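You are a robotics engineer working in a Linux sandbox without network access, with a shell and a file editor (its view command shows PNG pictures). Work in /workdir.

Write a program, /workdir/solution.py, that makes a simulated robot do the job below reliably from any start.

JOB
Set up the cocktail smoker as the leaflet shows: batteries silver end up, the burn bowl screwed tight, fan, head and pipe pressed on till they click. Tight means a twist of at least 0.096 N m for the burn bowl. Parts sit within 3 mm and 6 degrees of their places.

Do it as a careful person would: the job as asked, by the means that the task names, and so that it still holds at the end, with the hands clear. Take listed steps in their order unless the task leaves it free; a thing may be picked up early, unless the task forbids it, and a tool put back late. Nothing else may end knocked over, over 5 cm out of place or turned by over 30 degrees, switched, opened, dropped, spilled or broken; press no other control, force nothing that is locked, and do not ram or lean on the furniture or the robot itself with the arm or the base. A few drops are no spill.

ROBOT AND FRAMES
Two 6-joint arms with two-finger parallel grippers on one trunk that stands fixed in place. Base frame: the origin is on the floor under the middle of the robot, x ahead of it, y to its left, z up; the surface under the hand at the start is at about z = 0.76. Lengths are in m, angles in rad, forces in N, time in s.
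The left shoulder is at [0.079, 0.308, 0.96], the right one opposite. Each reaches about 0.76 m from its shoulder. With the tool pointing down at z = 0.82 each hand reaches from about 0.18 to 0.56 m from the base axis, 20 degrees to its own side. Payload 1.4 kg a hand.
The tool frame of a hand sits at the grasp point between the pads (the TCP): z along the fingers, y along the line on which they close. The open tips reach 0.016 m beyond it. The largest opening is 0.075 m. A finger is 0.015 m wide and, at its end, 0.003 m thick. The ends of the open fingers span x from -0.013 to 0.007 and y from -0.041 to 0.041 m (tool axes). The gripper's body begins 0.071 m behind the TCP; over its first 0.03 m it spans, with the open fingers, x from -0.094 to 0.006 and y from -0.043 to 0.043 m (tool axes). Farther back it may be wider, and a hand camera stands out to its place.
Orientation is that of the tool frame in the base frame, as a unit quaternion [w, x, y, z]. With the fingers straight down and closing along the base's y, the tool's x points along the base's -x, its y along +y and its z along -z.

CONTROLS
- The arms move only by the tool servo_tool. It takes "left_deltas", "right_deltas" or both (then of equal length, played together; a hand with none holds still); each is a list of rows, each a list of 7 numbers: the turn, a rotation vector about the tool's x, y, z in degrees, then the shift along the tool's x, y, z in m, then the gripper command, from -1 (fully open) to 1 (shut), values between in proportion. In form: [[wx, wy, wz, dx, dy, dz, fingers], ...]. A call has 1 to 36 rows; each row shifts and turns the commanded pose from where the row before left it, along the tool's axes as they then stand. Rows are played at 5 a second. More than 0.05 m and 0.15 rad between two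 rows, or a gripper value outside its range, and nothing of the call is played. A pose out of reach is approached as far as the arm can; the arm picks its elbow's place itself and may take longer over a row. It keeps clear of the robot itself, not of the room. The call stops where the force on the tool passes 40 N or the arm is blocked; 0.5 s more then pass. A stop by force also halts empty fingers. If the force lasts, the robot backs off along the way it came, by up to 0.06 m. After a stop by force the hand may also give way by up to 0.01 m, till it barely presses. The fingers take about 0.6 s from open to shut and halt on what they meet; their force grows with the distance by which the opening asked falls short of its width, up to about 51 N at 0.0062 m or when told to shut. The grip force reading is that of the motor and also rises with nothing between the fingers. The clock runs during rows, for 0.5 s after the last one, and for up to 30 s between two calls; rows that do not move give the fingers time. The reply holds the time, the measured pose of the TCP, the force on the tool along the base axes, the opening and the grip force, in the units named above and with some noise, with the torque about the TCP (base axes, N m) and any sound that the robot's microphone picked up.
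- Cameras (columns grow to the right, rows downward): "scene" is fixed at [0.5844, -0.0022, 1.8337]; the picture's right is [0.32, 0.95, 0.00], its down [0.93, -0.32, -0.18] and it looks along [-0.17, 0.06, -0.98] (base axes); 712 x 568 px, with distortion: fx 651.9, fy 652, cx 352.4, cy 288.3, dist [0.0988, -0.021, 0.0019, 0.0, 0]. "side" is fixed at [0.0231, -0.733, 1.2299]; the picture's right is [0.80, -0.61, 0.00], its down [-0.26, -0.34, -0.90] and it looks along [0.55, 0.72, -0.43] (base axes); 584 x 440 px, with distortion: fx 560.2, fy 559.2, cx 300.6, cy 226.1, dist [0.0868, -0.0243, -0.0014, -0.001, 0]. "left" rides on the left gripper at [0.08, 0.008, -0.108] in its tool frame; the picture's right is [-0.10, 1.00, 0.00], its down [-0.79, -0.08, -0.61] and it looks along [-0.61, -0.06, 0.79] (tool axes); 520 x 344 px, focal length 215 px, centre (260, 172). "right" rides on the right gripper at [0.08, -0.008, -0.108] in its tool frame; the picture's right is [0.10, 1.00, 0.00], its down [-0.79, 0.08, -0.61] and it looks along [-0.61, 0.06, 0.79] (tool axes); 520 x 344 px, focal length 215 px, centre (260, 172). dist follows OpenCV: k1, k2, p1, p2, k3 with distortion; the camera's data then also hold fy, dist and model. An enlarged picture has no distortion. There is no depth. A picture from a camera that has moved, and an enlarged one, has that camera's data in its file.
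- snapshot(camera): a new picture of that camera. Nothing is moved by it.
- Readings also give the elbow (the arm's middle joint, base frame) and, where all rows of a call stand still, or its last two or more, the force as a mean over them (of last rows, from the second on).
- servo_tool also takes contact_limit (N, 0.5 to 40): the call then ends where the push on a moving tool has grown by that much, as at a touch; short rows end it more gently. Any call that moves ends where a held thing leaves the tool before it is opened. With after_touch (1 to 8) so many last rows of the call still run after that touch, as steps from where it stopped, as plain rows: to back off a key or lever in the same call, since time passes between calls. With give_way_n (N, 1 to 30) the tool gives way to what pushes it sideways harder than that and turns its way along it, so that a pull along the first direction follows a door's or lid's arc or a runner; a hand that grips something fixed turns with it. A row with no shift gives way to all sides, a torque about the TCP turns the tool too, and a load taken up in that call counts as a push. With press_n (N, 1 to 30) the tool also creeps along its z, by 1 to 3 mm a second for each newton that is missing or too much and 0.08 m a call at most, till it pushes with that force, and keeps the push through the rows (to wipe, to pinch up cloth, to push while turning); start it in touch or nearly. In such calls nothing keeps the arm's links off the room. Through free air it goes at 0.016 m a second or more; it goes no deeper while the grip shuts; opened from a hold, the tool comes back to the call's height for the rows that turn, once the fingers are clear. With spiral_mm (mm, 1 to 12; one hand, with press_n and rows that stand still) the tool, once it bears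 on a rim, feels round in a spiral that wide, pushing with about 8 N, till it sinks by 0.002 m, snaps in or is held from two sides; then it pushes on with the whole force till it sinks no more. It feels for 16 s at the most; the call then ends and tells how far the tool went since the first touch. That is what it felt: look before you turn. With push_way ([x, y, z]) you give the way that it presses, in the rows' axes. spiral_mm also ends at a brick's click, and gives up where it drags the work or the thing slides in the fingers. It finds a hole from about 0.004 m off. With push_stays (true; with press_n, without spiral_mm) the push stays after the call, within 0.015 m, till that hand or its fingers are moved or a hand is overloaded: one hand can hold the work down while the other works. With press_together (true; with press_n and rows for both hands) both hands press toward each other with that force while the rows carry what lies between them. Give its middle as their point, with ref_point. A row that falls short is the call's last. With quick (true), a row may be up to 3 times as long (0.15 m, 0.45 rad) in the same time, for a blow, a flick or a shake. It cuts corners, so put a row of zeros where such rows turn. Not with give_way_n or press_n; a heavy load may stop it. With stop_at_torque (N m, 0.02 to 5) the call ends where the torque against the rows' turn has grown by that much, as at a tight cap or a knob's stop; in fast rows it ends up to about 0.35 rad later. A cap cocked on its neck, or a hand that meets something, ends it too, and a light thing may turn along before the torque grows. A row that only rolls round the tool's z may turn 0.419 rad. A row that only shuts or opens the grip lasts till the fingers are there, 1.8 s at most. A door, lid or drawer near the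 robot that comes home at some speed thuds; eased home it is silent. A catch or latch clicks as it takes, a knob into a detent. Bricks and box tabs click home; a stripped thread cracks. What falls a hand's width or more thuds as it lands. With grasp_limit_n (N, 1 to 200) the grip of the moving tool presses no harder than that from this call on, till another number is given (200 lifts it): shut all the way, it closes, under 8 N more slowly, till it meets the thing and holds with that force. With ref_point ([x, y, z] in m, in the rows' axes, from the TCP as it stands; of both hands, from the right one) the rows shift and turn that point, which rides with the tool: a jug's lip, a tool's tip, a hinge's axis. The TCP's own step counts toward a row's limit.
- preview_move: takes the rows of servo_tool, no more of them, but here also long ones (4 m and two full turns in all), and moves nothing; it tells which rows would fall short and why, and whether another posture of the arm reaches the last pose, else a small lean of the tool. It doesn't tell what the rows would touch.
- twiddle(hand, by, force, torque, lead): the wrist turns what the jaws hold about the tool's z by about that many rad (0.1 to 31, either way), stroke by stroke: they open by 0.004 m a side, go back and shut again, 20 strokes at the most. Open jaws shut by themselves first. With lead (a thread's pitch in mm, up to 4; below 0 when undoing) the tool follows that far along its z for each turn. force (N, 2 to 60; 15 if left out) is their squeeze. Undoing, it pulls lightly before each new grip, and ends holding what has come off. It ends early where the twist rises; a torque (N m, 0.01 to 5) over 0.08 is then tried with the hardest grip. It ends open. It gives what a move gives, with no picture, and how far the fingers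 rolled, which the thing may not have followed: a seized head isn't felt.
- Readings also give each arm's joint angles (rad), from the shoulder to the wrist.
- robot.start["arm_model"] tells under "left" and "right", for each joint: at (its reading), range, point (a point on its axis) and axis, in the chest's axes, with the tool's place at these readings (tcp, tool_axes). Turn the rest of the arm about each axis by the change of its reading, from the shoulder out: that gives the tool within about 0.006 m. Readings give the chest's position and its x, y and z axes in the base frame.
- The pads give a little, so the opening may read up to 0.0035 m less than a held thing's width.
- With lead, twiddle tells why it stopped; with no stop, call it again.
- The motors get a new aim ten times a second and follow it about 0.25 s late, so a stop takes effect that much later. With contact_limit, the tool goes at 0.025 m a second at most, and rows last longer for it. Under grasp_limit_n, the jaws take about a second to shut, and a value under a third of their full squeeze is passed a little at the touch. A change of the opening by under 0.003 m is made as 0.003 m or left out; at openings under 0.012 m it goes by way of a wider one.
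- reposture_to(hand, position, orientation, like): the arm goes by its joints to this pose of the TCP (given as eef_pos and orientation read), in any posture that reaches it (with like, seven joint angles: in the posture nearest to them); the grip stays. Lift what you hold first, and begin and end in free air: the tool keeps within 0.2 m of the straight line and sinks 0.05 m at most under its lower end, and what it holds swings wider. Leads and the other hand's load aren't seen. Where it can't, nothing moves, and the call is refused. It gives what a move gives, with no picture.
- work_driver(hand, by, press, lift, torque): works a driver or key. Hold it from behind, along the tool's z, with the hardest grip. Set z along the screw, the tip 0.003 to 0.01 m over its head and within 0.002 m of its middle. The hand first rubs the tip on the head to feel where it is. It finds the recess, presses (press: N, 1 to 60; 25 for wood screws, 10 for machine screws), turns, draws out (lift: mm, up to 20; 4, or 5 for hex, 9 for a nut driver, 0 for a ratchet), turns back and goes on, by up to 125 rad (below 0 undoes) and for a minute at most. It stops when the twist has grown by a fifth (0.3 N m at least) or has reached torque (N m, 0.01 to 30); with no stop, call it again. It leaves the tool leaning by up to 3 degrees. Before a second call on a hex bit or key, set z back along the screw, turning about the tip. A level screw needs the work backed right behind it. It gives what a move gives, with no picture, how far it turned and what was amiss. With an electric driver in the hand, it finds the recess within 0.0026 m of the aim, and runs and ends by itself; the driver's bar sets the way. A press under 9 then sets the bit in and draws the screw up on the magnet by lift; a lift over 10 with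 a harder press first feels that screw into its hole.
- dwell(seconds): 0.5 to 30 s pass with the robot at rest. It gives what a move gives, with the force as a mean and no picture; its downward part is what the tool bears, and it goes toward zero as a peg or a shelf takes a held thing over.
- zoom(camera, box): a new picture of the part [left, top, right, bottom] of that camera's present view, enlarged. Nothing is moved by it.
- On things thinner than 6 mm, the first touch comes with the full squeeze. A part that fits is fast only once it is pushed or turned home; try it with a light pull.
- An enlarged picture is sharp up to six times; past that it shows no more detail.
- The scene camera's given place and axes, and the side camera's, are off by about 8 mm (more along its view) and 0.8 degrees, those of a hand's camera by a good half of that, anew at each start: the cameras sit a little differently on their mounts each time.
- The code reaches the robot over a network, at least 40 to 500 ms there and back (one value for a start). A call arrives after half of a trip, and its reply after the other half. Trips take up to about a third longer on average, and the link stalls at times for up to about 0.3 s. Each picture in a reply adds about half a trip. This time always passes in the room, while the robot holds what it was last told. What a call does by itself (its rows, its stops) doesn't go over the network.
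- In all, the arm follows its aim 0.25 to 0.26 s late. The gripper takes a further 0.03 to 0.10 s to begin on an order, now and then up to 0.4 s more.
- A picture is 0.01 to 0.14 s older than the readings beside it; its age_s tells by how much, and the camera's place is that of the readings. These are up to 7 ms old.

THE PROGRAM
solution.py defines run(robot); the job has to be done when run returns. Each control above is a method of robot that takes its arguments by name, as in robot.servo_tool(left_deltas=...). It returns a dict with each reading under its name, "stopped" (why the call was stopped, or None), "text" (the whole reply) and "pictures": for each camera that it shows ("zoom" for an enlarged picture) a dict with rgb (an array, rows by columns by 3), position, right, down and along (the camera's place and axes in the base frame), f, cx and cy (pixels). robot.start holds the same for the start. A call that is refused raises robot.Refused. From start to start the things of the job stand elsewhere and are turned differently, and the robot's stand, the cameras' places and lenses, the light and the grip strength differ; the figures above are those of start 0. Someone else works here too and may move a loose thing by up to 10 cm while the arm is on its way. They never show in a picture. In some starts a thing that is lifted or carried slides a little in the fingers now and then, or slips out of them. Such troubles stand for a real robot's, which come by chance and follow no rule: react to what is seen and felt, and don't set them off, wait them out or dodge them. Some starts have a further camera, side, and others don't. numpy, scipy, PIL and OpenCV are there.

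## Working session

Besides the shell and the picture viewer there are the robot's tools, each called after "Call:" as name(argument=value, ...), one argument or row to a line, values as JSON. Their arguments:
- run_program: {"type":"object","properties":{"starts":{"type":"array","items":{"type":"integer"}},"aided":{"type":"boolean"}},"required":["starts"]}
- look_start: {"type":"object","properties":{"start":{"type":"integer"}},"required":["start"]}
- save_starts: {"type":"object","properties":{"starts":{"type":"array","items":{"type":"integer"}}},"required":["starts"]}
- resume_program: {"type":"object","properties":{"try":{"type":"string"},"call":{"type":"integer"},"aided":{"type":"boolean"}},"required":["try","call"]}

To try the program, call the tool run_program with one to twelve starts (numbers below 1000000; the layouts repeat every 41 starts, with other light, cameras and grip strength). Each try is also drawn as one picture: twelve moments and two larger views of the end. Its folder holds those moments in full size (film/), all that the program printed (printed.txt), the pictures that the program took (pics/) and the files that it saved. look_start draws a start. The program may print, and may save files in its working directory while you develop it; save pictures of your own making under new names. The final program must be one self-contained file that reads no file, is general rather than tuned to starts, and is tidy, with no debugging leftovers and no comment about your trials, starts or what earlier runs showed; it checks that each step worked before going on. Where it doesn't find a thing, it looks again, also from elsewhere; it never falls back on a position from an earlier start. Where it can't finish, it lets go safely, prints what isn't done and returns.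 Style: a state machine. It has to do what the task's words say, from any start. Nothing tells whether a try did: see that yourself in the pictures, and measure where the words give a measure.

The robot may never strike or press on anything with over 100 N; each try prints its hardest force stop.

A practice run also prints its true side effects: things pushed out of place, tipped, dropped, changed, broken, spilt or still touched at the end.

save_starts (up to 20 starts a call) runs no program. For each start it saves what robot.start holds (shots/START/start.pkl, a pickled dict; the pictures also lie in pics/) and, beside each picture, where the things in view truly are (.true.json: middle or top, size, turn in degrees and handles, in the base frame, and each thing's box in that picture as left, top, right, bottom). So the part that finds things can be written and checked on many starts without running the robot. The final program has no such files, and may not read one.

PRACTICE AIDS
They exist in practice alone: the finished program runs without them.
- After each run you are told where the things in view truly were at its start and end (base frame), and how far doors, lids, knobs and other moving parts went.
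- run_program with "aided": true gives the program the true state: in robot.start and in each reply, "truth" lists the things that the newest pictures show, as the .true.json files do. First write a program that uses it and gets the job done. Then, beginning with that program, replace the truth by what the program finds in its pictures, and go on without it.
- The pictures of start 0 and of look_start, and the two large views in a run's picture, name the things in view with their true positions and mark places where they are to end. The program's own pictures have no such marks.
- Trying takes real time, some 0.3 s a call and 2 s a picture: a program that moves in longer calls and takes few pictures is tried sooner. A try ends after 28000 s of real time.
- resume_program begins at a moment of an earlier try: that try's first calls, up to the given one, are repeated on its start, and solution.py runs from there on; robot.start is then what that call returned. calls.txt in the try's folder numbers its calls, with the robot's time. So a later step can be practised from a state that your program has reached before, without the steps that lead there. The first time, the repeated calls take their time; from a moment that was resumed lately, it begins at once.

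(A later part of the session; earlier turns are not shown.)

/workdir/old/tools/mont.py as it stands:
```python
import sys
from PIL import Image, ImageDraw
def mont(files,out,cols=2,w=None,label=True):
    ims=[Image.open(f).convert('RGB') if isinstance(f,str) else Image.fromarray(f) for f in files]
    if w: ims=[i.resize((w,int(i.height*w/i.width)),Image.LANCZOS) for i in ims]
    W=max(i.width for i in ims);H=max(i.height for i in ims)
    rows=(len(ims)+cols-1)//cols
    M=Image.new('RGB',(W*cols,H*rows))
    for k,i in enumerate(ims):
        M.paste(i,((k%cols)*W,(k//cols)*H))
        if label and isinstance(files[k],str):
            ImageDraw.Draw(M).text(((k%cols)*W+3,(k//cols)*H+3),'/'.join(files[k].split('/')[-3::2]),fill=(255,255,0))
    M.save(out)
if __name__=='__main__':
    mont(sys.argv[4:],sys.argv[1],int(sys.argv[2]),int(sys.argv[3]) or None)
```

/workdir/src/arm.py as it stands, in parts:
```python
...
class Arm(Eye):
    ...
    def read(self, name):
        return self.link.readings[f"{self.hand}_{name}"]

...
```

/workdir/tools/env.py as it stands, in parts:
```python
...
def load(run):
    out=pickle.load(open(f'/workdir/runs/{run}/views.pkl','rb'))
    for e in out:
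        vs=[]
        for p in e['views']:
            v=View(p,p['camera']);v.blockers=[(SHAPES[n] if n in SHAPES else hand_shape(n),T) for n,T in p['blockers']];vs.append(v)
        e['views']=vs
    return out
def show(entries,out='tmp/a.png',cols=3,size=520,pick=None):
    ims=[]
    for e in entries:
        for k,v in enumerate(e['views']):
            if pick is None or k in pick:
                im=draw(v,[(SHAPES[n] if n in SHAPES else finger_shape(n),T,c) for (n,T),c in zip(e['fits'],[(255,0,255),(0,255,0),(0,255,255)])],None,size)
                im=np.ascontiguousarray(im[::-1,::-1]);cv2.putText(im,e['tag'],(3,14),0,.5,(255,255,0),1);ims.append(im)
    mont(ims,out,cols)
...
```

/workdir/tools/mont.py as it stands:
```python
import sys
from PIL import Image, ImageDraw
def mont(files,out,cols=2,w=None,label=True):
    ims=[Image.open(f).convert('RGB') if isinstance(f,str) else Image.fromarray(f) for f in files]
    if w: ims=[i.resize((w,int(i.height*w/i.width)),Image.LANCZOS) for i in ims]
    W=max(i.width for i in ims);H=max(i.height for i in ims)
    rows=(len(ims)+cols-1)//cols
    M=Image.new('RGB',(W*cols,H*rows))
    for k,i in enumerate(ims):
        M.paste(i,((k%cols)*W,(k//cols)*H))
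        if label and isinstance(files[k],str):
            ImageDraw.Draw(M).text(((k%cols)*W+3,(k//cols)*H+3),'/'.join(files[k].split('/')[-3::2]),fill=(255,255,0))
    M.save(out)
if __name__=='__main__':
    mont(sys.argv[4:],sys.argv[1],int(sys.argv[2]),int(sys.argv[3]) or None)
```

View /workdir/runs/028_start6/film.png

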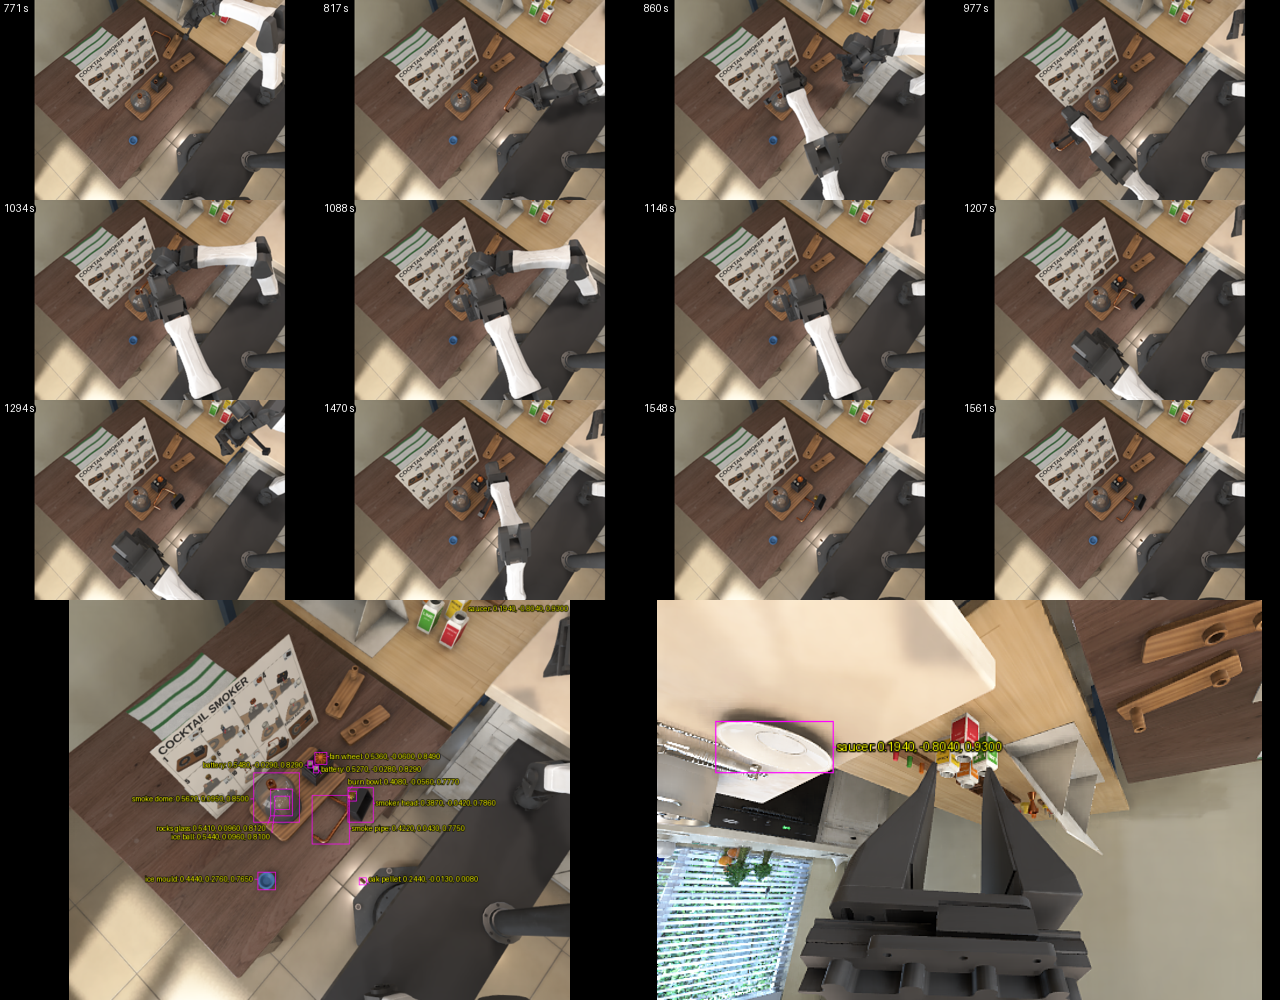

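```bash
cd /workdir && cat > tmp/t9.py <<'EOF'
exec(open('/workdir/tools/env.py').read())
E=[e for e in load('028_start6') if e['tag'].startswith('pipe')]
print([(i,e['tag'][5:]) for i,e in enumerate(E)][:22])
show([E[i] for i in (7,8,9,10,11,17)],cols=3,size=620)
EOF
python tmp/t9.py; grep -E "^(65[2-9]|66[0-6]|68[0-9]) " runs/028_start6/trace.txt | cut -c1-230
```

```text
[(0, 'approach'), (1, 'approach'), (2, 'hand_over'), (3, 'hand_over'), (4, 'align'), (5, 'align'), (6, 'align'), (7, 'align'), (8, 'check'), (9, 'approach'), (10, 'approach'), (11, 'align'), (12, 'approach'), (13, 'approach'), (14, 'hand_over'), (15, 'hand_over'), (16, 'align'), (17, 'align'), (18, 'align'), (19, 'insert'), (20, 'align'), (21, 'align')]
653 insert left 10 part [0.7 -0.0 -0.2 deg | -2.2 2.5 9.4 mm] lag [ 2. 18. 24.  0. -1. 12.] way [-1  1  1 -1 -1  1] sag [  1.  -8.   6. -15.  -2.   2.] F [-0.6, 0.5, 0.7] M [-0.01, -0.07, 0.02] w 8.5
654 insert left 6 part [1.0 -0.3 -0.2 deg | 0.3 3.1 8.6 mm] lag [  8.  16.  21. -23.  -7.  12.] way [ 1  1  1 -1 -1  1] sag [  1.  -8.   6. -15.  -2.   2.] F [0.2, 0.7, 1.6] M [-0.02, 0.05, 0.0] w 8.5
655 press left 6 part [-1.0 0.6 -0.0 deg | -0.6 -2.7 -3.0 mm] lag [ 4. 17. 21. 24. -3. 13.] way [ 1  1  1 -1 -1  1] sag [  1.  -8.   6. -15.  -2.   2.] F [0.0, -0.1, 1.2] M [-0.04, -0.05, 0.01] w 8.5
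656 press left 6 part [-0.8 0.2 1.0 deg | -4.8 -1.1 -9.0 mm] lag [13. 56. 38. 60.  4.  9.] way [ 1  1  1 -1 -1  1] sag [  1.  -8.   6. -15.  -2.   2.] F [0.4, 2.0, 9.1] M [-0.17, 0.04, -0.03] w 8.5
657 press left 6 part [-0.6 0.1 0.9 deg | -5.1 -1.6 -10.8 mm] lag [13. 89. 61. 86. 13. 18.] way [ 1  1  1 -1 -1  1] sag [  1.  -8.   6. -15.  -2.   2.] F [-1.8, 2.7, 11.5] M [-0.29, 0.03, -0.03] w 8.5
658 press left 6 part [-0.7 0.2 1.2 deg | -5.8 -2.2 -12.8 mm] lag [ 13. 118.  77. 124.  16.  20.] way [ 1  1  1 -1 -1  1] sag [  1.  -8.   6. -15.  -2.   2.] F [-1.1, 1.8, 17.5] M [-0.2, 0.14, -0.08] w 8.5
659 press left 6 part [-0.9 0.4 1.1 deg | -6.8 -3.4 -15.4 mm] lag [ 13. 146.  93. 157.  23.  29.] way [ 1  1  1 -1 -1  1] sag [  1.  -8.   6. -15.  -2.   2.] F [-4.8, 4.0, 21.9] M [-0.26, -0.01, -0.19] w 8.5
660 press left 6 part [-1.5 0.7 1.1 deg | -8.1 -5.5 -23.0 mm] lag [ 13. 167. 108. 192.  31.  37.] way [ 1  1  1 -1 -1  1] sag [  1.  -8.   6. -15.  -2.   2.] F [-5.2, 5.4, 24.2] M [-0.33, -0.11, -0.2] w 8.5
661 press left 6 part [-2.0 1.1 2.4 deg | -17.3 -6.6 -29.0 mm] lag [ 25. 203. 122. 214.  30.  35.] way [ 1  1  1 -1 -1  1] sag [  1.  -8.   6. -15.  -2.   2.] F [-3.8, 5.8, 28.2] M [-0.39, -0.03, -0.12] w 8.5
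662 press left 6 part [-1.9 1.1 2.4 deg | -17.3 -5.7 -30.6 mm] lag [ 25. 232. 153. 238.  36.  42.] way [ 1  1  1 -1 -1  1] sag [  1.  -8.   6. -15.  -2.   2.] F [-4.4, 7.1, 34.3] M [-0.51, -0.06, -0.28] w 8.5
663 press left 10 part [1.5 -0.1 1.6 deg | -12.8 6.6 -13.1 mm] lag [ 27.  45.   8. -29. -18.   7.] way [ 1  1  1 -1 -1  1] sag [  1.  -8.   6. -15.  -2.   2.] F [-4.9, 5.3, 3.3] M [-0.11, 0.14, -0.05] w 8.5
664 press left 8 part [0.6 1.1 1.7 deg | -13.1 6.2 -10.2 mm] lag [ 21.  10.  -3. -11. -33.   6.] way [ 1  1 -1  1 -1  1] sag [  1.  -8.   6. -15.  -2.   2.] F [-3.3, 3.8, -0.6] M [0.09, -0.05, 0.07] w 8.5
665 release left 3 part  lag [ -3.  -4.  10. -11.  -3.   4.] way [0 0 0 0 0 0] sag [-2. -2.  5. -7. -0.  2.] F [-0.3, -0.4, -0.6] M [0.0, 0.02, 0.0] w 18.4
666 release left 9 part  lag [  6. -19.   3.  -6.   8.  14.] way [ 1 -1 -1  1  1  1] sag [-2. -2.  5. -7. -0.  2.] F [0.8, 0.3, -1.1] M [-0.01, -0.02, -0.05] w 18.4
680 grasp left 6 part  lag [  0.  12.  -1. -21.  -4.  -1.] way [-1  1 -1 -1 -1 -1] sag [-2. -2.  5. -7. -0.  2.] F [-2.0, 1.5, 0.7] M [0.0, 0.01, 0.02] w 28.2
681 grasp left 6 part  lag [-2. 14.  7. -5. -3.  2.] way [-1  1  1 -1 -1 -1] sag [-2. -2.  5. -7. -0.  2.] F [-0.5, 1.2, 0.9] M [0.02, 0.01, 0.0] w 28.2
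682 grasp left 6 part  lag [ 2. 13. 13. -9. -1.  2.] way [-1  1  1 -1 -1 -1] sag [ 1. -1.  3. -3.  1.  5.] F [0.8, 0.1, 0.5] M [-0.05, -0.03, 0.01] w 28.2
683 grasp left 6 part  lag [-3. 12.  7. -3. -6.  3.] way [-1  1  1 -1 -1 -1] sag [ 5. -1.  5. -4.  4.  6.] F [0.6, -0.2, -0.3] M [-0.02, -0.02, 0.01] w 28.2
684 grasp left 5 part  lag [ -5.  14.  -5. -10.  -8.  -1.] way [-1  1 -1 -1 -1 -1] sag [ 4. -1.  3. -2.  2.  7.] F [-1.9, 2.2, 0.4] M [0.02, 0.0, 0.03] w 28.2
685 grasp left 3 part  lag [ -4.  16.   1. -32.  -3.  39.] way [-1  1 -1 -1 -1 -1] sag [ 4. -1.  3. -2.  2.  7.] F [-4.9, 2.5, 4.8] M [0.25, 0.17, -0.33] w 11.2
686 grasp left 8 part [-2.9 -1.2 -1.4 deg | -4.6 -10.8 2.8 mm] lag [ -1. -27. -14. -36.  25.  -1.] way [-1 -1 -1  1 -1 -1] sag [ 4. -1.  3. -2.  2.  7.] F [-0.6, -0.2, -3.2] M [-0.01, 0.05, 0.0] w 10.2
687 carry right 7 part  lag [ -1.  -4.   7. -16.   2.   7.] way [ 1 -1  1 -1  1  1] sag [-4. -1.  5. -5. -4.  0.] F [1.6, 1.0, 0.8] M [-0.03, 0.04, 0.02] w 75.1
688 carry left 5 part [1.7 -1.0 0.8 deg | 4.5 6.2 45.6 mm] lag [  5.   4.   2. -11.  15.  -1.] way [ 1  1 -1  1  1  1] sag [  4. -11.  -6. -33.  24.   7.] F [0.4, 0.3, 0.3] M [-0.01, 0.04, -0.03] w 9.2
```

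View /workdir/tmp/a.png

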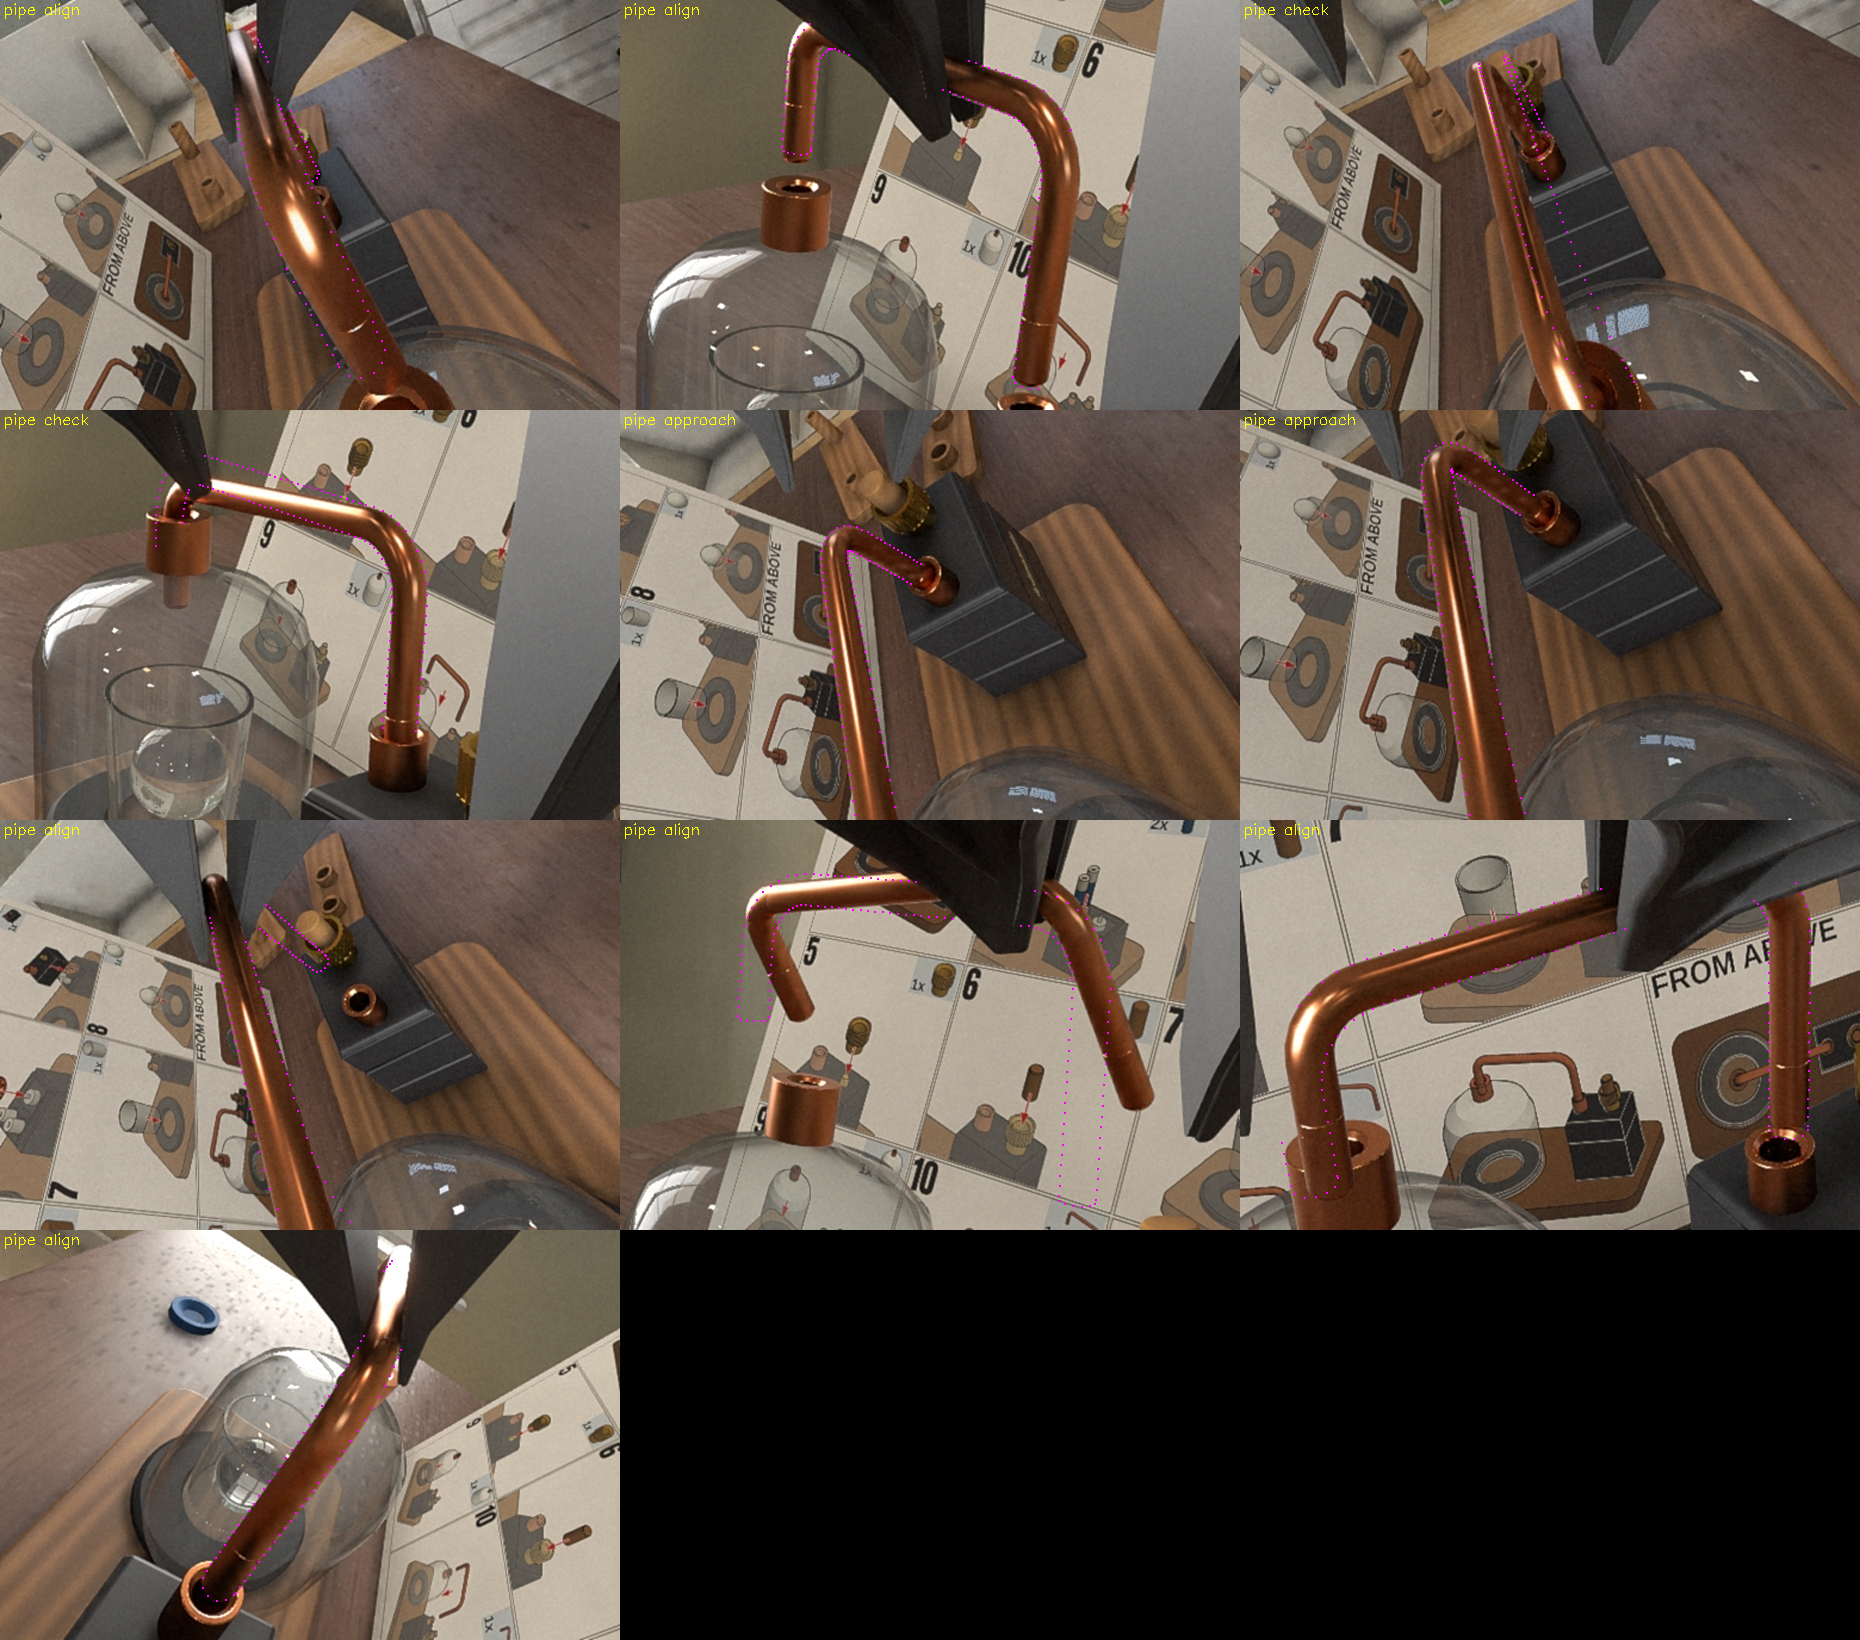

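```bash
cd /workdir && cat src/ORDER && wc -l src/*.py && cat src/job.py
```

```text
head geom kin shape things match arm room sight plan job
  196 src/arm.py
   97 src/geom.py
   25 src/head.py
  553 src/job.py
   65 src/kin.py
  188 src/match.py
  160 src/plan.py
  110 src/room.py
  203 src/shape.py
  235 src/sight.py
  242 src/things.py
 2074 total


# ---------------------------------------------------------------- the job

TWIST = 0.16    # N m at which the bowl counts as tight, with room over the 0.096 that is asked for
HARDEST = 34    # N, short of the force that stops the arm


class State(Enum):
    CHOOSE = auto()
    FIND = auto()
    CALIBRATE = auto()
    APPROACH = auto()
    GRASP = auto()
    HAND_OVER = auto()
    CARRY = auto()
    ALIGN = auto()
    INSERT = auto()
    PRESS = auto()
    THREAD = auto()
    SCREW = auto()
    TIGHTEN = auto()
    RECENTRE = auto()
    RELEASE = auto()
    CHECK = auto()
    POKE = auto()
    LOST = auto()
    BACK_OFF = auto()
    PUT_DOWN = auto()
    GIVE_UP = auto()
    FINISH = auto()
    DONE = auto()


class Job:
    """The state machine. Each state is the method of its name, which returns the next state."""

    def __init__(self, robot):
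        self.link = Link(robot)
        self.arms = {hand: Arm(self.link, hand) for hand in SIDE}
        self.room = Room(self.arms)
        self.sight = Sight(self.link, self.room)
        self.places = self.room.places
        self.todo, self.untouched = list(PARTS), {"board", *PARTS}
        self.arm, self.plan, self.arc, self.twists, self.calibrated = self.arms["right"], Plan(), (0, 0), 0, False
        self.visits, self.failed, self.misses, self.clicked = Counter(), [], [], False

    def run(self, state=State.CHOOSE):
        while state is not State.DONE:
            self.visits[state] += 1
            if self.visits[state] > (40 if state in (State.SCREW, State.CHOOSE) else 12):
                state = State.GIVE_UP
            elif self.arm.load and self.arm.width < self.part.width / 2 and state is not State.FINISH:
                state = State.LOST
            try:
                state = getattr(self, state.name.lower())()
            except Slipped:
                state = State.LOST
            except (Blocked, self.link.robot.Refused):
                state = State.BACK_OFF

    # ------------------------------------------------------------ what is known of the part in hand

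    @property
    def name(self):
        return self.todo[0]

    @property
    def part(self):
        return PARTS[self.name]

    @property
    def shape(self):
        return SHAPES[self.name]

    @property
    def other(self):
        return next(arm for arm in self.arms.values() if arm is not self.arm)

    @property
    def goal(self):
        return self.places[self.part.base] @ shift(*self.part.seat)

    @property
    def held(self):
        return self.arm.tool @ self.arm.hold

    @property
    def height(self):
        """How far the held part is over its seat, in millimetres."""
        return (self.held[2, 3] - self.goal[2, 3]) / MM

    @property
    def missing(self):
        return [name for name in SEARCHES if name in ("board", *self.todo) and name not in (*self.places, self.arm.load)]

    def layouts(self, name):
        """The ways in which a thing may stand or lie, each with the poses of all that goes with it."""
        if name not in self.untouched:
            return [{name: rest} for rest in (UPRIGHT, *TUMBLED.get(name, ()))]
        for holder, seats in HOLDERS.items():
            if name in seats:
                return [{holder: UPRIGHT, **{rider: at for rider, at in seats.items() if rider in self.untouched}}]
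        return [{name: UPRIGHT}]

    def relocate(self, change):
        """Corrects the place of the part, and of all that goes with it."""
        self.places.update({name: change @ self.places[name] for name in self.layouts(self.name)[0]})

    def set_board(self, B):
        """Takes the board, with all that is on it, to stand at B."""
        self.places["board"] = pose(rz(yaw_of(B)), [*B[:2, 3], TABLE])
        self.places.setdefault("leaflet", self.places["board"])
        for name, part in PARTS.items():
            if name not in self.todo:
                self.places[name] = self.places[part.base] @ shift(*part.seat) @ shift(0, 0, -part.fall)

    def follow_board(self):
        """Takes the board's place from the working hand's camera, else from the other. Tells whether either sees it."""
        for arm in (self.arm, self.other):
            if self.sight.board_for(arm) is not None:
                self.set_board(self.sight.board_for(arm))
                return True
        return False

    def tool_for(self, P):
        """Tool pose that puts the held part at P; a round part may be turned in any way."""
        if not self.part.keyed:
            R = self.plan.put[:3, :3] @ self.arm.hold[:3, :3]
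            P = pose(R if self.name == "ice" else rot(np.cross(R[:, 2], P[:3, 2])) @ R, P[:3, 3])
        return P @ inv(self.arm.hold)

    def rise(self, T, P):
        """How far the tool at T has to draw back for its tips to pass over the part at P."""
        return apply(P, self.shape.points)[:, 2].max() - apply(T, TIP)[2] + 0.012

    def pivoted(self, *degrees):
        """The held part's pose, and its poses had it turned between the pads by each of these angles either way."""
        tool, axes = self.arm.tool, [self.arm.tool[:3, 1]] + [self.held[:3, 0]] * (self.name == "pipe")
        return [self.held] + [turned(self.held, rot(axis * way * angle), apply(tool, PAD))
                              for angle, way, axis in product(np.radians(degrees), (1, -1), axes)]

    def showing(self, T, P):
        """How much of the part at P the working hand's camera would see from the tool pose T."""
        view = self.sight.prospect(self.arm, T, (hand_shape(round(self.arm.opening)), T))
        return view.share(self.shape, P) if self.arm.slack(ik(self.arm.hand, T)) > 0.05 else 0

    def sighted(self, arm, guesses, reach, slack):
        """Where this hand's camera has the part, or None."""
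        view = self.sight.look(arm, apply(guesses[0], self.shape.points), reach)
        lies = self.name in self.places and not upright(guesses[0])
        fit = self.sight.locate([view.matte() if lies and self.name == "pipe" else view], self.name, guesses, reach, slack, lies)
        return fit.pose if fit.support > 0.45 else None

    def measure(self, guesses, reach):
        """Where both hands' cameras have the part with respect to the board, or None."""
        fit = self.sight.locate(self.sight.views_of(self.name, guesses[0], reach), self.name, guesses, reach, 2)
        return fit.pose if fit.support > 0.42 else None

    def offset(self):
        """Where the held part's foot is, in millimetres from its seat."""
        P = self.measure([self.held], 0.004)
        return (inv(self.goal) @ (self.held if P is None else P))[:3, 3] / MM

    # ------------------------------------------------------------ moves that several states make

    def close_on(self, arm, T, P, deeper=0.0):
        """Brings the open fingers to the tool pose T and shuts them on the part at P. Tells whether they hold it.

        They go on by deeper, unless they meet the table first.
        """
        arm.glide(backed(T, 0.004), 0.3)
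        arm.settle(backed(T, 0.004), PAD, 1.5 * MM)
        arm.glide(backed(T, -deeper), 0.1)
        if gap(arm.tool, T)[0] > 0.0045 + deeper:
            return False
        arm.hold = inv(arm.tool) @ P
        arm.grip(0, self.part.squeeze)
        if -4 < arm.width - self.part.width < 2:
            return True
        arm.grip(self.part.width + 14)
        return False

    def let_go(self, P, by):
        """Opens the fingers by so many millimetres and draws them up off the part, which stays at P."""
        arm, self.places[self.name] = self.arm, P
        arm.unload()
        arm.grip(self.part.width + by)
        if arm.width < arm.opening - 1.5:
            arm.grip(arm.width - 3)
        arm.glide(backed(arm.tool, self.rise(arm.tool, P)), 0.25)

    def bear_down(self, T, point, most):
        """Presses ever harder with a point of the tool, over the pose T, until the part is home."""
        arm, force = self.arm, 0

        def level():
            return moved(T, (arm.tool[2, 3] - T[2, 3]) * UP)

        while force < most and arm.lean(level(), point, np.minimum(force + np.array([1, 2, 3, 4, 4, 4]), most)):
            force = min(force + 4, most)
            if "snap" in arm.heard if self.part.clicks else force > 4 and arm.tool[2, 3] - T[2, 3] < -0.1 * force * MM:
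                break
        self.clicked |= "snap" in arm.heard
        arm.lean(level(), point, np.linspace(0.8 * force, 0, int(force) // 4 + 2))
        arm.glide(moved(level(), 0.002 * UP), 0.1)

    def round_bowl(self, start, end, height=0.5):
        """Joint angles that swing the hand round the bowl's axis from one angle to another."""
        T, angles = self.tool_for(self.goal @ shift(0, 0, height)), np.linspace(start, end, int(abs(end - start) / 0.08) + 2)
        return [ik(self.arm.hand, turned(T, rz(angle), self.goal[:3, 3])) for angle in angles]

    def regrip(self, angle, squeeze):
        """Opens the fingers, swings them round the bowl and shuts them again. Tells whether they hold it."""
        arm = self.arm
        arm.grip(self.part.width + 10)
        path = self.round_bowl(yaw_of(arm.tool @ inv(self.tool_for(self.goal))), angle)
        if gap(arm.tool, fk(arm.hand, path[0]))[0] > 0.008:
            return False
        arm.follow([arm.joints, *path], 1.3)
        arm.grip(0, squeeze)
        return abs(arm.width - self.part.width) < 2.5

    # ------------------------------------------------------------ states

    def choose(self):
        if not self.todo:
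            return State.FINISH
        if "board" in self.missing or self.calibrated and self.name in self.missing:
            return State.FIND
        if not self.calibrated:
            return State.CALIBRATE
        if self.arm.load:
            return State.CARRY if self.plan.taker in (None, self.arm) else State.HAND_OVER
        return State.APPROACH

    def find(self):
        """Looks for all that is missing, from one place after another."""
        shunned = [p for p, q in combinations(self.misses, 2) if np.linalg.norm(p - q) < 0.02]
        for view in self.sight.overviews(self.arm):
            for name in self.missing:
                if name in self.missing:
                    found = self.sight.survey(view, self.layouts(name), shunned)
                    self.places.update(found)
                    if "board" in found:
                        self.set_board(found["board"])
            if not self.missing or not self.calibrated and "board" in self.places:
                return State.CHOOSE
        hopeless = {"board", self.name} & set(self.missing) and not self.misses
        self.misses = []
        return State.GIVE_UP if hopeless else State.CHOOSE

    def calibrate(self):
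        for arm in self.arms.values():
            if not self.sight.calibrate(arm):
                self.places.clear()
                return State.CHOOSE
            self.room.park(arm)
        self.calibrated = True
        return State.FIND if self.missing else State.CHOOSE

    def approach(self):
        """Plans the grips, and finds the part exactly on the way down to it."""
        self.plan = Planner(self.room, self.name, self.goal, self.failed).best()
        P, pick = self.places[self.name], self.plan.pick
        if self.plan.cost == np.inf:
            return State.LOST
        self.arm = arm = self.plan.arm
        if gap(self.other.tool, pick)[0] < 0.25:
            self.room.park(self.other)
        arm.opening, turns = min(self.part.width + 18, OPEN), self.part.keyed or abs(P[2, 2]) < 0.7
        starts = [backed(pick, self.rise(pick, P) + up) for up in (0.025, 0.055, 0.085, 0.115)]
        self.room.travel(arm, max(starts, key=lambda T: min(self.showing(T, P), 0.6)))
        for reach in (0.02, 0.005):
            middle = apply(P, self.shape.middle)
            swapped = P @ pose(rz(np.pi)) if self.part.keyed else turned(P, rz(np.pi), middle)
            guesses = [P, swapped] if turns and reach > 0.01 else [P]
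            seen = self.sighted(arm, guesses, reach, 0.7 if self.name in self.untouched else 4)
            if seen is None:
                self.failed.append(pick)
                return State.LOST
            if gap(seen, swapped)[1] < 1:
                self.relocate(swapped @ inv(P))
                return State.APPROACH
            yaw, slide = yaw_of(seen @ inv(P)), apply(seen, self.shape.middle) - middle
            change = moved(turned(UPRIGHT, rz(yaw * turns), middle), slide)
            self.relocate(change)
            self.places[self.name] = P = moved(turned(P, rz(yaw), middle), slide)
            pick = change @ pick
            if reach > 0.01:
                arm.glide(backed(pick, self.rise(pick, P)), 0.5)
            if self.showing(arm.tool, P) < 0.45:
                break
        self.plan = self.plan._replace(pick=pick)
        return State.GRASP

    def grasp(self):
        arm, P = self.arm, self.places[self.name]
        self.untouched.discard(self.name)
        if not self.close_on(arm, self.plan.pick, P, 0 if upright(P) else 0.004):
            self.failed.append(self.plan.pick)
            arm.glide(backed(arm.tool, self.rise(arm.tool, P)), 0.3)
            return State.APPROACH
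        arm.load, arm.bare = self.name, arm.sag
        del self.places[self.name]
        T = moved(arm.tool, 0.03 * UP)
        arm.glide(T, 0.25)
        arm.weigh(T)
        return State.CHOOSE

    def hand_over(self):
        """Holds the part out, and has the other hand find it and take it."""
        giver, taker, G, again = self.arm, self.plan.taker, self.plan.grip, self.visits[State.HAND_OVER] % 2 == 0
        self.room.park(taker)
        self.room.travel(giver, self.plan.meeting @ inv(giver.hold))
        taker.opening, guesses = self.part.width + 14, self.pivoted(*(7, 16, 28, 40)[:4 if again else 2])
        for reach, back in ((0.035, 45) if again else (0.02, 60), (0.006, 30)):
            self.room.travel(taker, guesses[0] @ G @ shift(0, 0, -back), 0.015)
            guesses = [self.sighted(taker, guesses, reach, 3)]
            if guesses[0] is None:
                return State.PUT_DOWN if again else State.HAND_OVER
        P = guesses[0]
        giver.hold = inv(giver.tool) @ P
        if not self.close_on(taker, P @ G, P):
            taker.glide(taker.tool @ shift(0, 0, -40), 0.3)
            return State.HAND_OVER
        giver.unload()
        self.arm, taker.load, taker.bare = taker, self.name, taker.sag
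        giver.grip(self.part.width + 14)
        giver.glide(giver.tool @ shift(0, 0, -50), 0.3)
        return State.CARRY

    def carry(self):
        """Puts the free hand where its camera sees the part's place from the side, and brings the part over it."""
        watcher, part = self.other, self.part
        tools = [self.tool_for(self.goal @ shift(0, 0, height)) for height in (part.sink + part.over, part.sink / 2)]
        T = self.sight.post(watcher, self.arm, tools, 0.15 if self.visits[State.CARRY] == 1 else -1)
        if T is None:
            self.room.park(watcher)
        elif gap(watcher.tool, T)[0] > 0.001 or watcher.opening < OPEN:
            watcher.opening = OPEN
            self.room.travel(watcher, T)
        self.room.travel(self.arm, tools[0])
        self.sight.boards.clear()
        return State.ALIGN

    def align(self):
        """Measures the held part against the board, and corrects until it hangs just over its entry."""
        arm, was = self.arm, self.places["board"]
        if not self.follow_board():
            del self.places["board"]
            return State.FIND
        if gap(was, self.places["board"])[0] > 0.02:
            return State.CARRY
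        entry = self.goal @ shift(0, 0, self.part.sink + 7)
        for turn in range(5):
            P = self.measure([self.held], 0.005) if turn else None
            P = self.measure(self.pivoted(7), 0.01) if P is None else P
            if P is None:
                return State.CARRY if self.visits[State.CARRY] % 2 else State.PUT_DOWN
            arm.hold = inv(arm.tool) @ P
            T = self.tool_for(entry)
            if arm.slack(ik(arm.hand, T)) < 0.05:
                return State.PUT_DOWN
            near = np.linalg.norm((P - entry)[:2, 3]) < (0.25 + 0.14 * self.part.play + 0.2 * turn) * MM
            if turn and near and gap(arm.tool, T)[1] < 0.01 * self.part.play:
                break
            if gap(arm.tool, T)[0] > 0.005:
                arm.glide(T, 0.3)
            if not arm.settle(T, arm.hold[:3, 3], 0.8 * MM):
                arm.glide(moved(T, 0.012 * UP), 0.3)
        return State.INSERT

    def insert(self):
        """Lowers the part until it bears lightly, and lifts it again if it has met the entry's edge."""
        arm, part = self.arm, self.part
        arm.heard = ""
        arm.lower((self.height - max(part.sink - 6.5, 0)) * MM, 0.012, 0 if part.fall else 2)
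        self.sight.boards.clear()
        if self.name == "bowl":
            return State.THREAD
        if part.sink and self.height > max(part.sink - 2.5, 3):
            off = self.offset()
            if off[2] > part.sink - 2 and np.hypot(*off[:2]) > 0.4 * self.visits[State.INSERT]:
                arm.glide(moved(arm.tool, 0.012 * UP), 0.2)
                return State.ALIGN
        if part.sink > 6.5:
            arm.glide(self.tool_for(self.goal), 0.12)
        return State.PRESS if part.push else State.RELEASE

    def press(self):
        self.bear_down(self.tool_for(self.goal), PAD, self.part.push)
        return State.RELEASE

    def thread(self):
        """Turns the bowl, bearing down lightly, so that its thread catches."""
        arm, gauge = self.arm, self.room.gauge(self.arm, self.part.width + 10)

        def free(angle):
            q = self.round_bowl(angle, angle)[0]
            return arm.slack(q) > 0.12 and gauge(fk(arm.hand, q)) > 0.003

        self.arc = [[0.2 * way, *takewhile(free, way * np.arange(0.3, 0.95, 0.1))][-1] for way in (1, -1)]
        arm.follow([arm.joints, *self.round_bowl(-0.1, self.arc[1], 5)], 0.6, force=2)
        if self.offset()[2] > 6.5:
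            arm.follow(self.round_bowl(self.arc[1], 0, 8), 0.8)
            arm.glide(moved(arm.tool, 0.012 * UP), 0.2)
            return State.ALIGN
        self.places[self.name] = self.goal
        arm.unload()
        return State.SCREW

    def screw(self):
        """One long stroke, with a grip so light that it slips before the thread can strip."""
        if not self.regrip(self.arc[0], 18):
            return State.RECENTRE
        return State.SCREW if self.arm.follow(self.round_bowl(*self.arc), 1.1, stop_at_torque=0.1) else State.TIGHTEN

    def tighten(self):
        """One short, firmer stroke. The bowl is tight once three in a row have met the twist."""
        angle = min(self.arc[0], 0.3)
        if not self.regrip(angle, 26):
            return State.RECENTRE
        self.arm.follow(self.round_bowl(angle, angle - 0.5), 0.8, stop_at_torque=TWIST)
        self.twists = self.twists + 1 if "torque" in (self.link.readings["stopped"] or "") else 0
        return (State.SCREW, State.TIGHTEN, State.TIGHTEN, State.RELEASE)[self.twists]

    def recentre(self):
        """Lifts the open fingers off the bowl and sets them round it anew."""
        arm, self.twists = self.arm, 0
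        arm.grip(self.part.width + 18)
        arm.glide(moved(arm.tool, 0.025 * UP), 0.3)
        arm.glide(moved(self.tool_for(self.goal), 0.03 * UP), 0.6)
        self.follow_board()
        arm.glide(self.tool_for(self.goal), 0.3)
        return State.SCREW

    def release(self):
        self.let_go(self.goal, 4 if self.part.fall else 8)
        return State.CHECK

    def check(self):
        """Measures the part in its place. If it stands proud it is pressed again; if it is askew it is set anew."""
        part = self.part
        self.arm.grip(OPEN)
        self.sight.boards.clear()
        seat = self.goal @ shift(0, 0, -part.fall)
        P = self.measure([seat], 0.008)
        if P is None:
            askew = [seat @ shift(0, 0, part.sink) @ pose(rot(0.3 * axis)) for axis in (0 * UP, *circle(1, 6)[0])]
            P = seat if self.clicked else self.measure(askew, 0.02)
        if P is None:
            return State.LOST
        x, y, z = (inv(seat) @ P)[:3, 3] / MM
        askew = np.hypot(x, y) > part.play or P[2, 2] < np.cos(0.09) and self.name != "ice"
        if self.name == "bowl":
            if z > part.play:
                return State.RECENTRE
        elif not self.clicked and (askew or z > (part.sink + 0.5 if part.crown else part.play)):
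            self.places[self.name] = P
            return State.APPROACH
        elif part.crown and (z > part.play or part.clicks and not self.clicked and self.visits[State.POKE] < 3):
            return State.POKE
        self.places[self.todo.pop(0)] = seat
        self.visits, self.failed, self.misses, self.clicked = Counter(), [], [], False
        return State.CHOOSE

    def poke(self):
        """Presses the part home with the tips of the shut fingers."""
        arm, part = self.arm, self.part
        self.follow_board()
        self.places[self.name] = self.goal
        crown = apply(self.goal, np.array(part.crown) * MM)
        tilts = np.radians(np.arange(10, 56, 5))
        tools = np.array([pose(tool_axes(bearing(arm.hand, crown), tilt), crown) @ pose(p=-TIP) for tilt in tilts])
        T = tools[(strain(arm, tools, 0.02) + 5 * tilts).argmin()]
        arm.opening, arm.heard = 0.0, ""
        self.room.travel(arm, moved(T, 0.03 * UP), 0.01)
        arm.glide(moved(T, 0.01 * UP), 0.3)
        arm.settle(moved(T, 0.01 * UP), TIP, MM)
        arm.lower(0.008, 0.012, 2)
        self.bear_down(T, TIP, HARDEST if part.push > 10 else 10)
        arm.glide(moved(arm.tool, 0.03 * UP), 0.3)
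        return State.CHECK

    def lost(self):
        """The part isn't where it was thought to be, or has left the fingers."""
        arm, layout = self.arm, self.layouts(self.name)[0]
        if arm.load:
            arm.unload()
            arm.glide(moved(arm.tool, 0.03 * UP), 0.5)
        if self.name in self.places:
            self.misses.append(apply(self.places[self.name], self.shape.middle))
        if len(self.misses) > 1:
            self.untouched.discard(self.name)
        for name in layout if self.name in self.untouched else [self.name]:
            self.places.pop(name, None)
        return State.FIND

    def back_off(self):
        """An arm was stopped on its way, so the things on the table are looked for anew, and other grips are tried."""
        for arm in self.arms.values():
            arm.glide(moved(arm.tool, 0.03 * UP + 0.03 * unit(shoulder(arm.hand) - arm.tool[:3, 3])), 0.4)
        if self.arm.load and self.visits[State.BACK_OFF] % 2 == 0:
            return State.PUT_DOWN
        if self.plan.arm:
            self.failed.append(self.plan.pick)
        for name in self.untouched & set(self.todo):
            for member in self.layouts(name)[0]:
                self.places.pop(member, None)
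        return State.FIND

    def put_down(self):
        """Sets the held part on a free spot of the table, from where it can be gripped afresh."""
        self.room.park(self.other)
        arm, bodies, width = self.arm, self.room.bodies(self.arm).values(), round(self.part.width + 10)
        rests = [UPRIGHT] * (self.name != "pipe") + TUMBLED.get(self.name, [])
        radius = np.linalg.norm(self.shape.box[1, :2])
        spots, rim = corners(np.arange(0.36 + radius, 0.6, 0.03), np.arange(-0.36, 0.37, 0.04), [TABLE]), circle(radius, 12)[0]
        rooms = [min(self.room.clearance(np.vstack([rim, rim / 2]) + spot + 0.008 * UP, bodies), 0.045)
                 - 0.05 * np.linalg.norm(spot - arm.tool[:3, 3]) for spot in spots]
        spots = spots[np.argsort(rooms)[::-self.visits[State.PUT_DOWN]][:8]]
        places = np.array([pose(rz(yaw), spot) @ rest for spot, yaw, rest in product(spots, HEADINGS, rests)])
        drops = np.maximum(0.006 - headroom(hand_skin(width), places @ inv(arm.hold)), 0)
        tools = moved(places @ inv(arm.hold), drops[:, None] * UP)
        costs = strain(arm, tools, 0.03, self.room.gauge(arm, width)) + 300 * drops - 5 * places[:, 2, 2]
        best = costs.argmin()
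        if costs[best] == np.inf:
            raise Blocked
        self.room.travel(arm, moved(tools[best], 0.02 * UP))
        arm.lower(arm.tool[2, 3] - tools[best, 2, 3], 0.02, 2)
        self.let_go(places[best], 10)
        return State.CHOOSE

    def give_up(self):
        if self.arm.load:
            with suppress(Slipped, Blocked, self.link.robot.Refused):
                self.put_down()
        return State.FINISH

    def finish(self):
        for arm in (self.arm, self.other):
            with suppress(Slipped, Blocked, self.link.robot.Refused):
                if not arm.load and arm.opening == 0:
                    arm.grip(arm.width + 10)
                    arm.glide(backed(arm.tool, 0.03), 0.3)
                self.room.park(arm)
        print("Not done: " + ", ".join(self.todo) if self.todo else "The smoker is set up.")
        return State.DONE


def run(robot):
    Job(robot).run()
```

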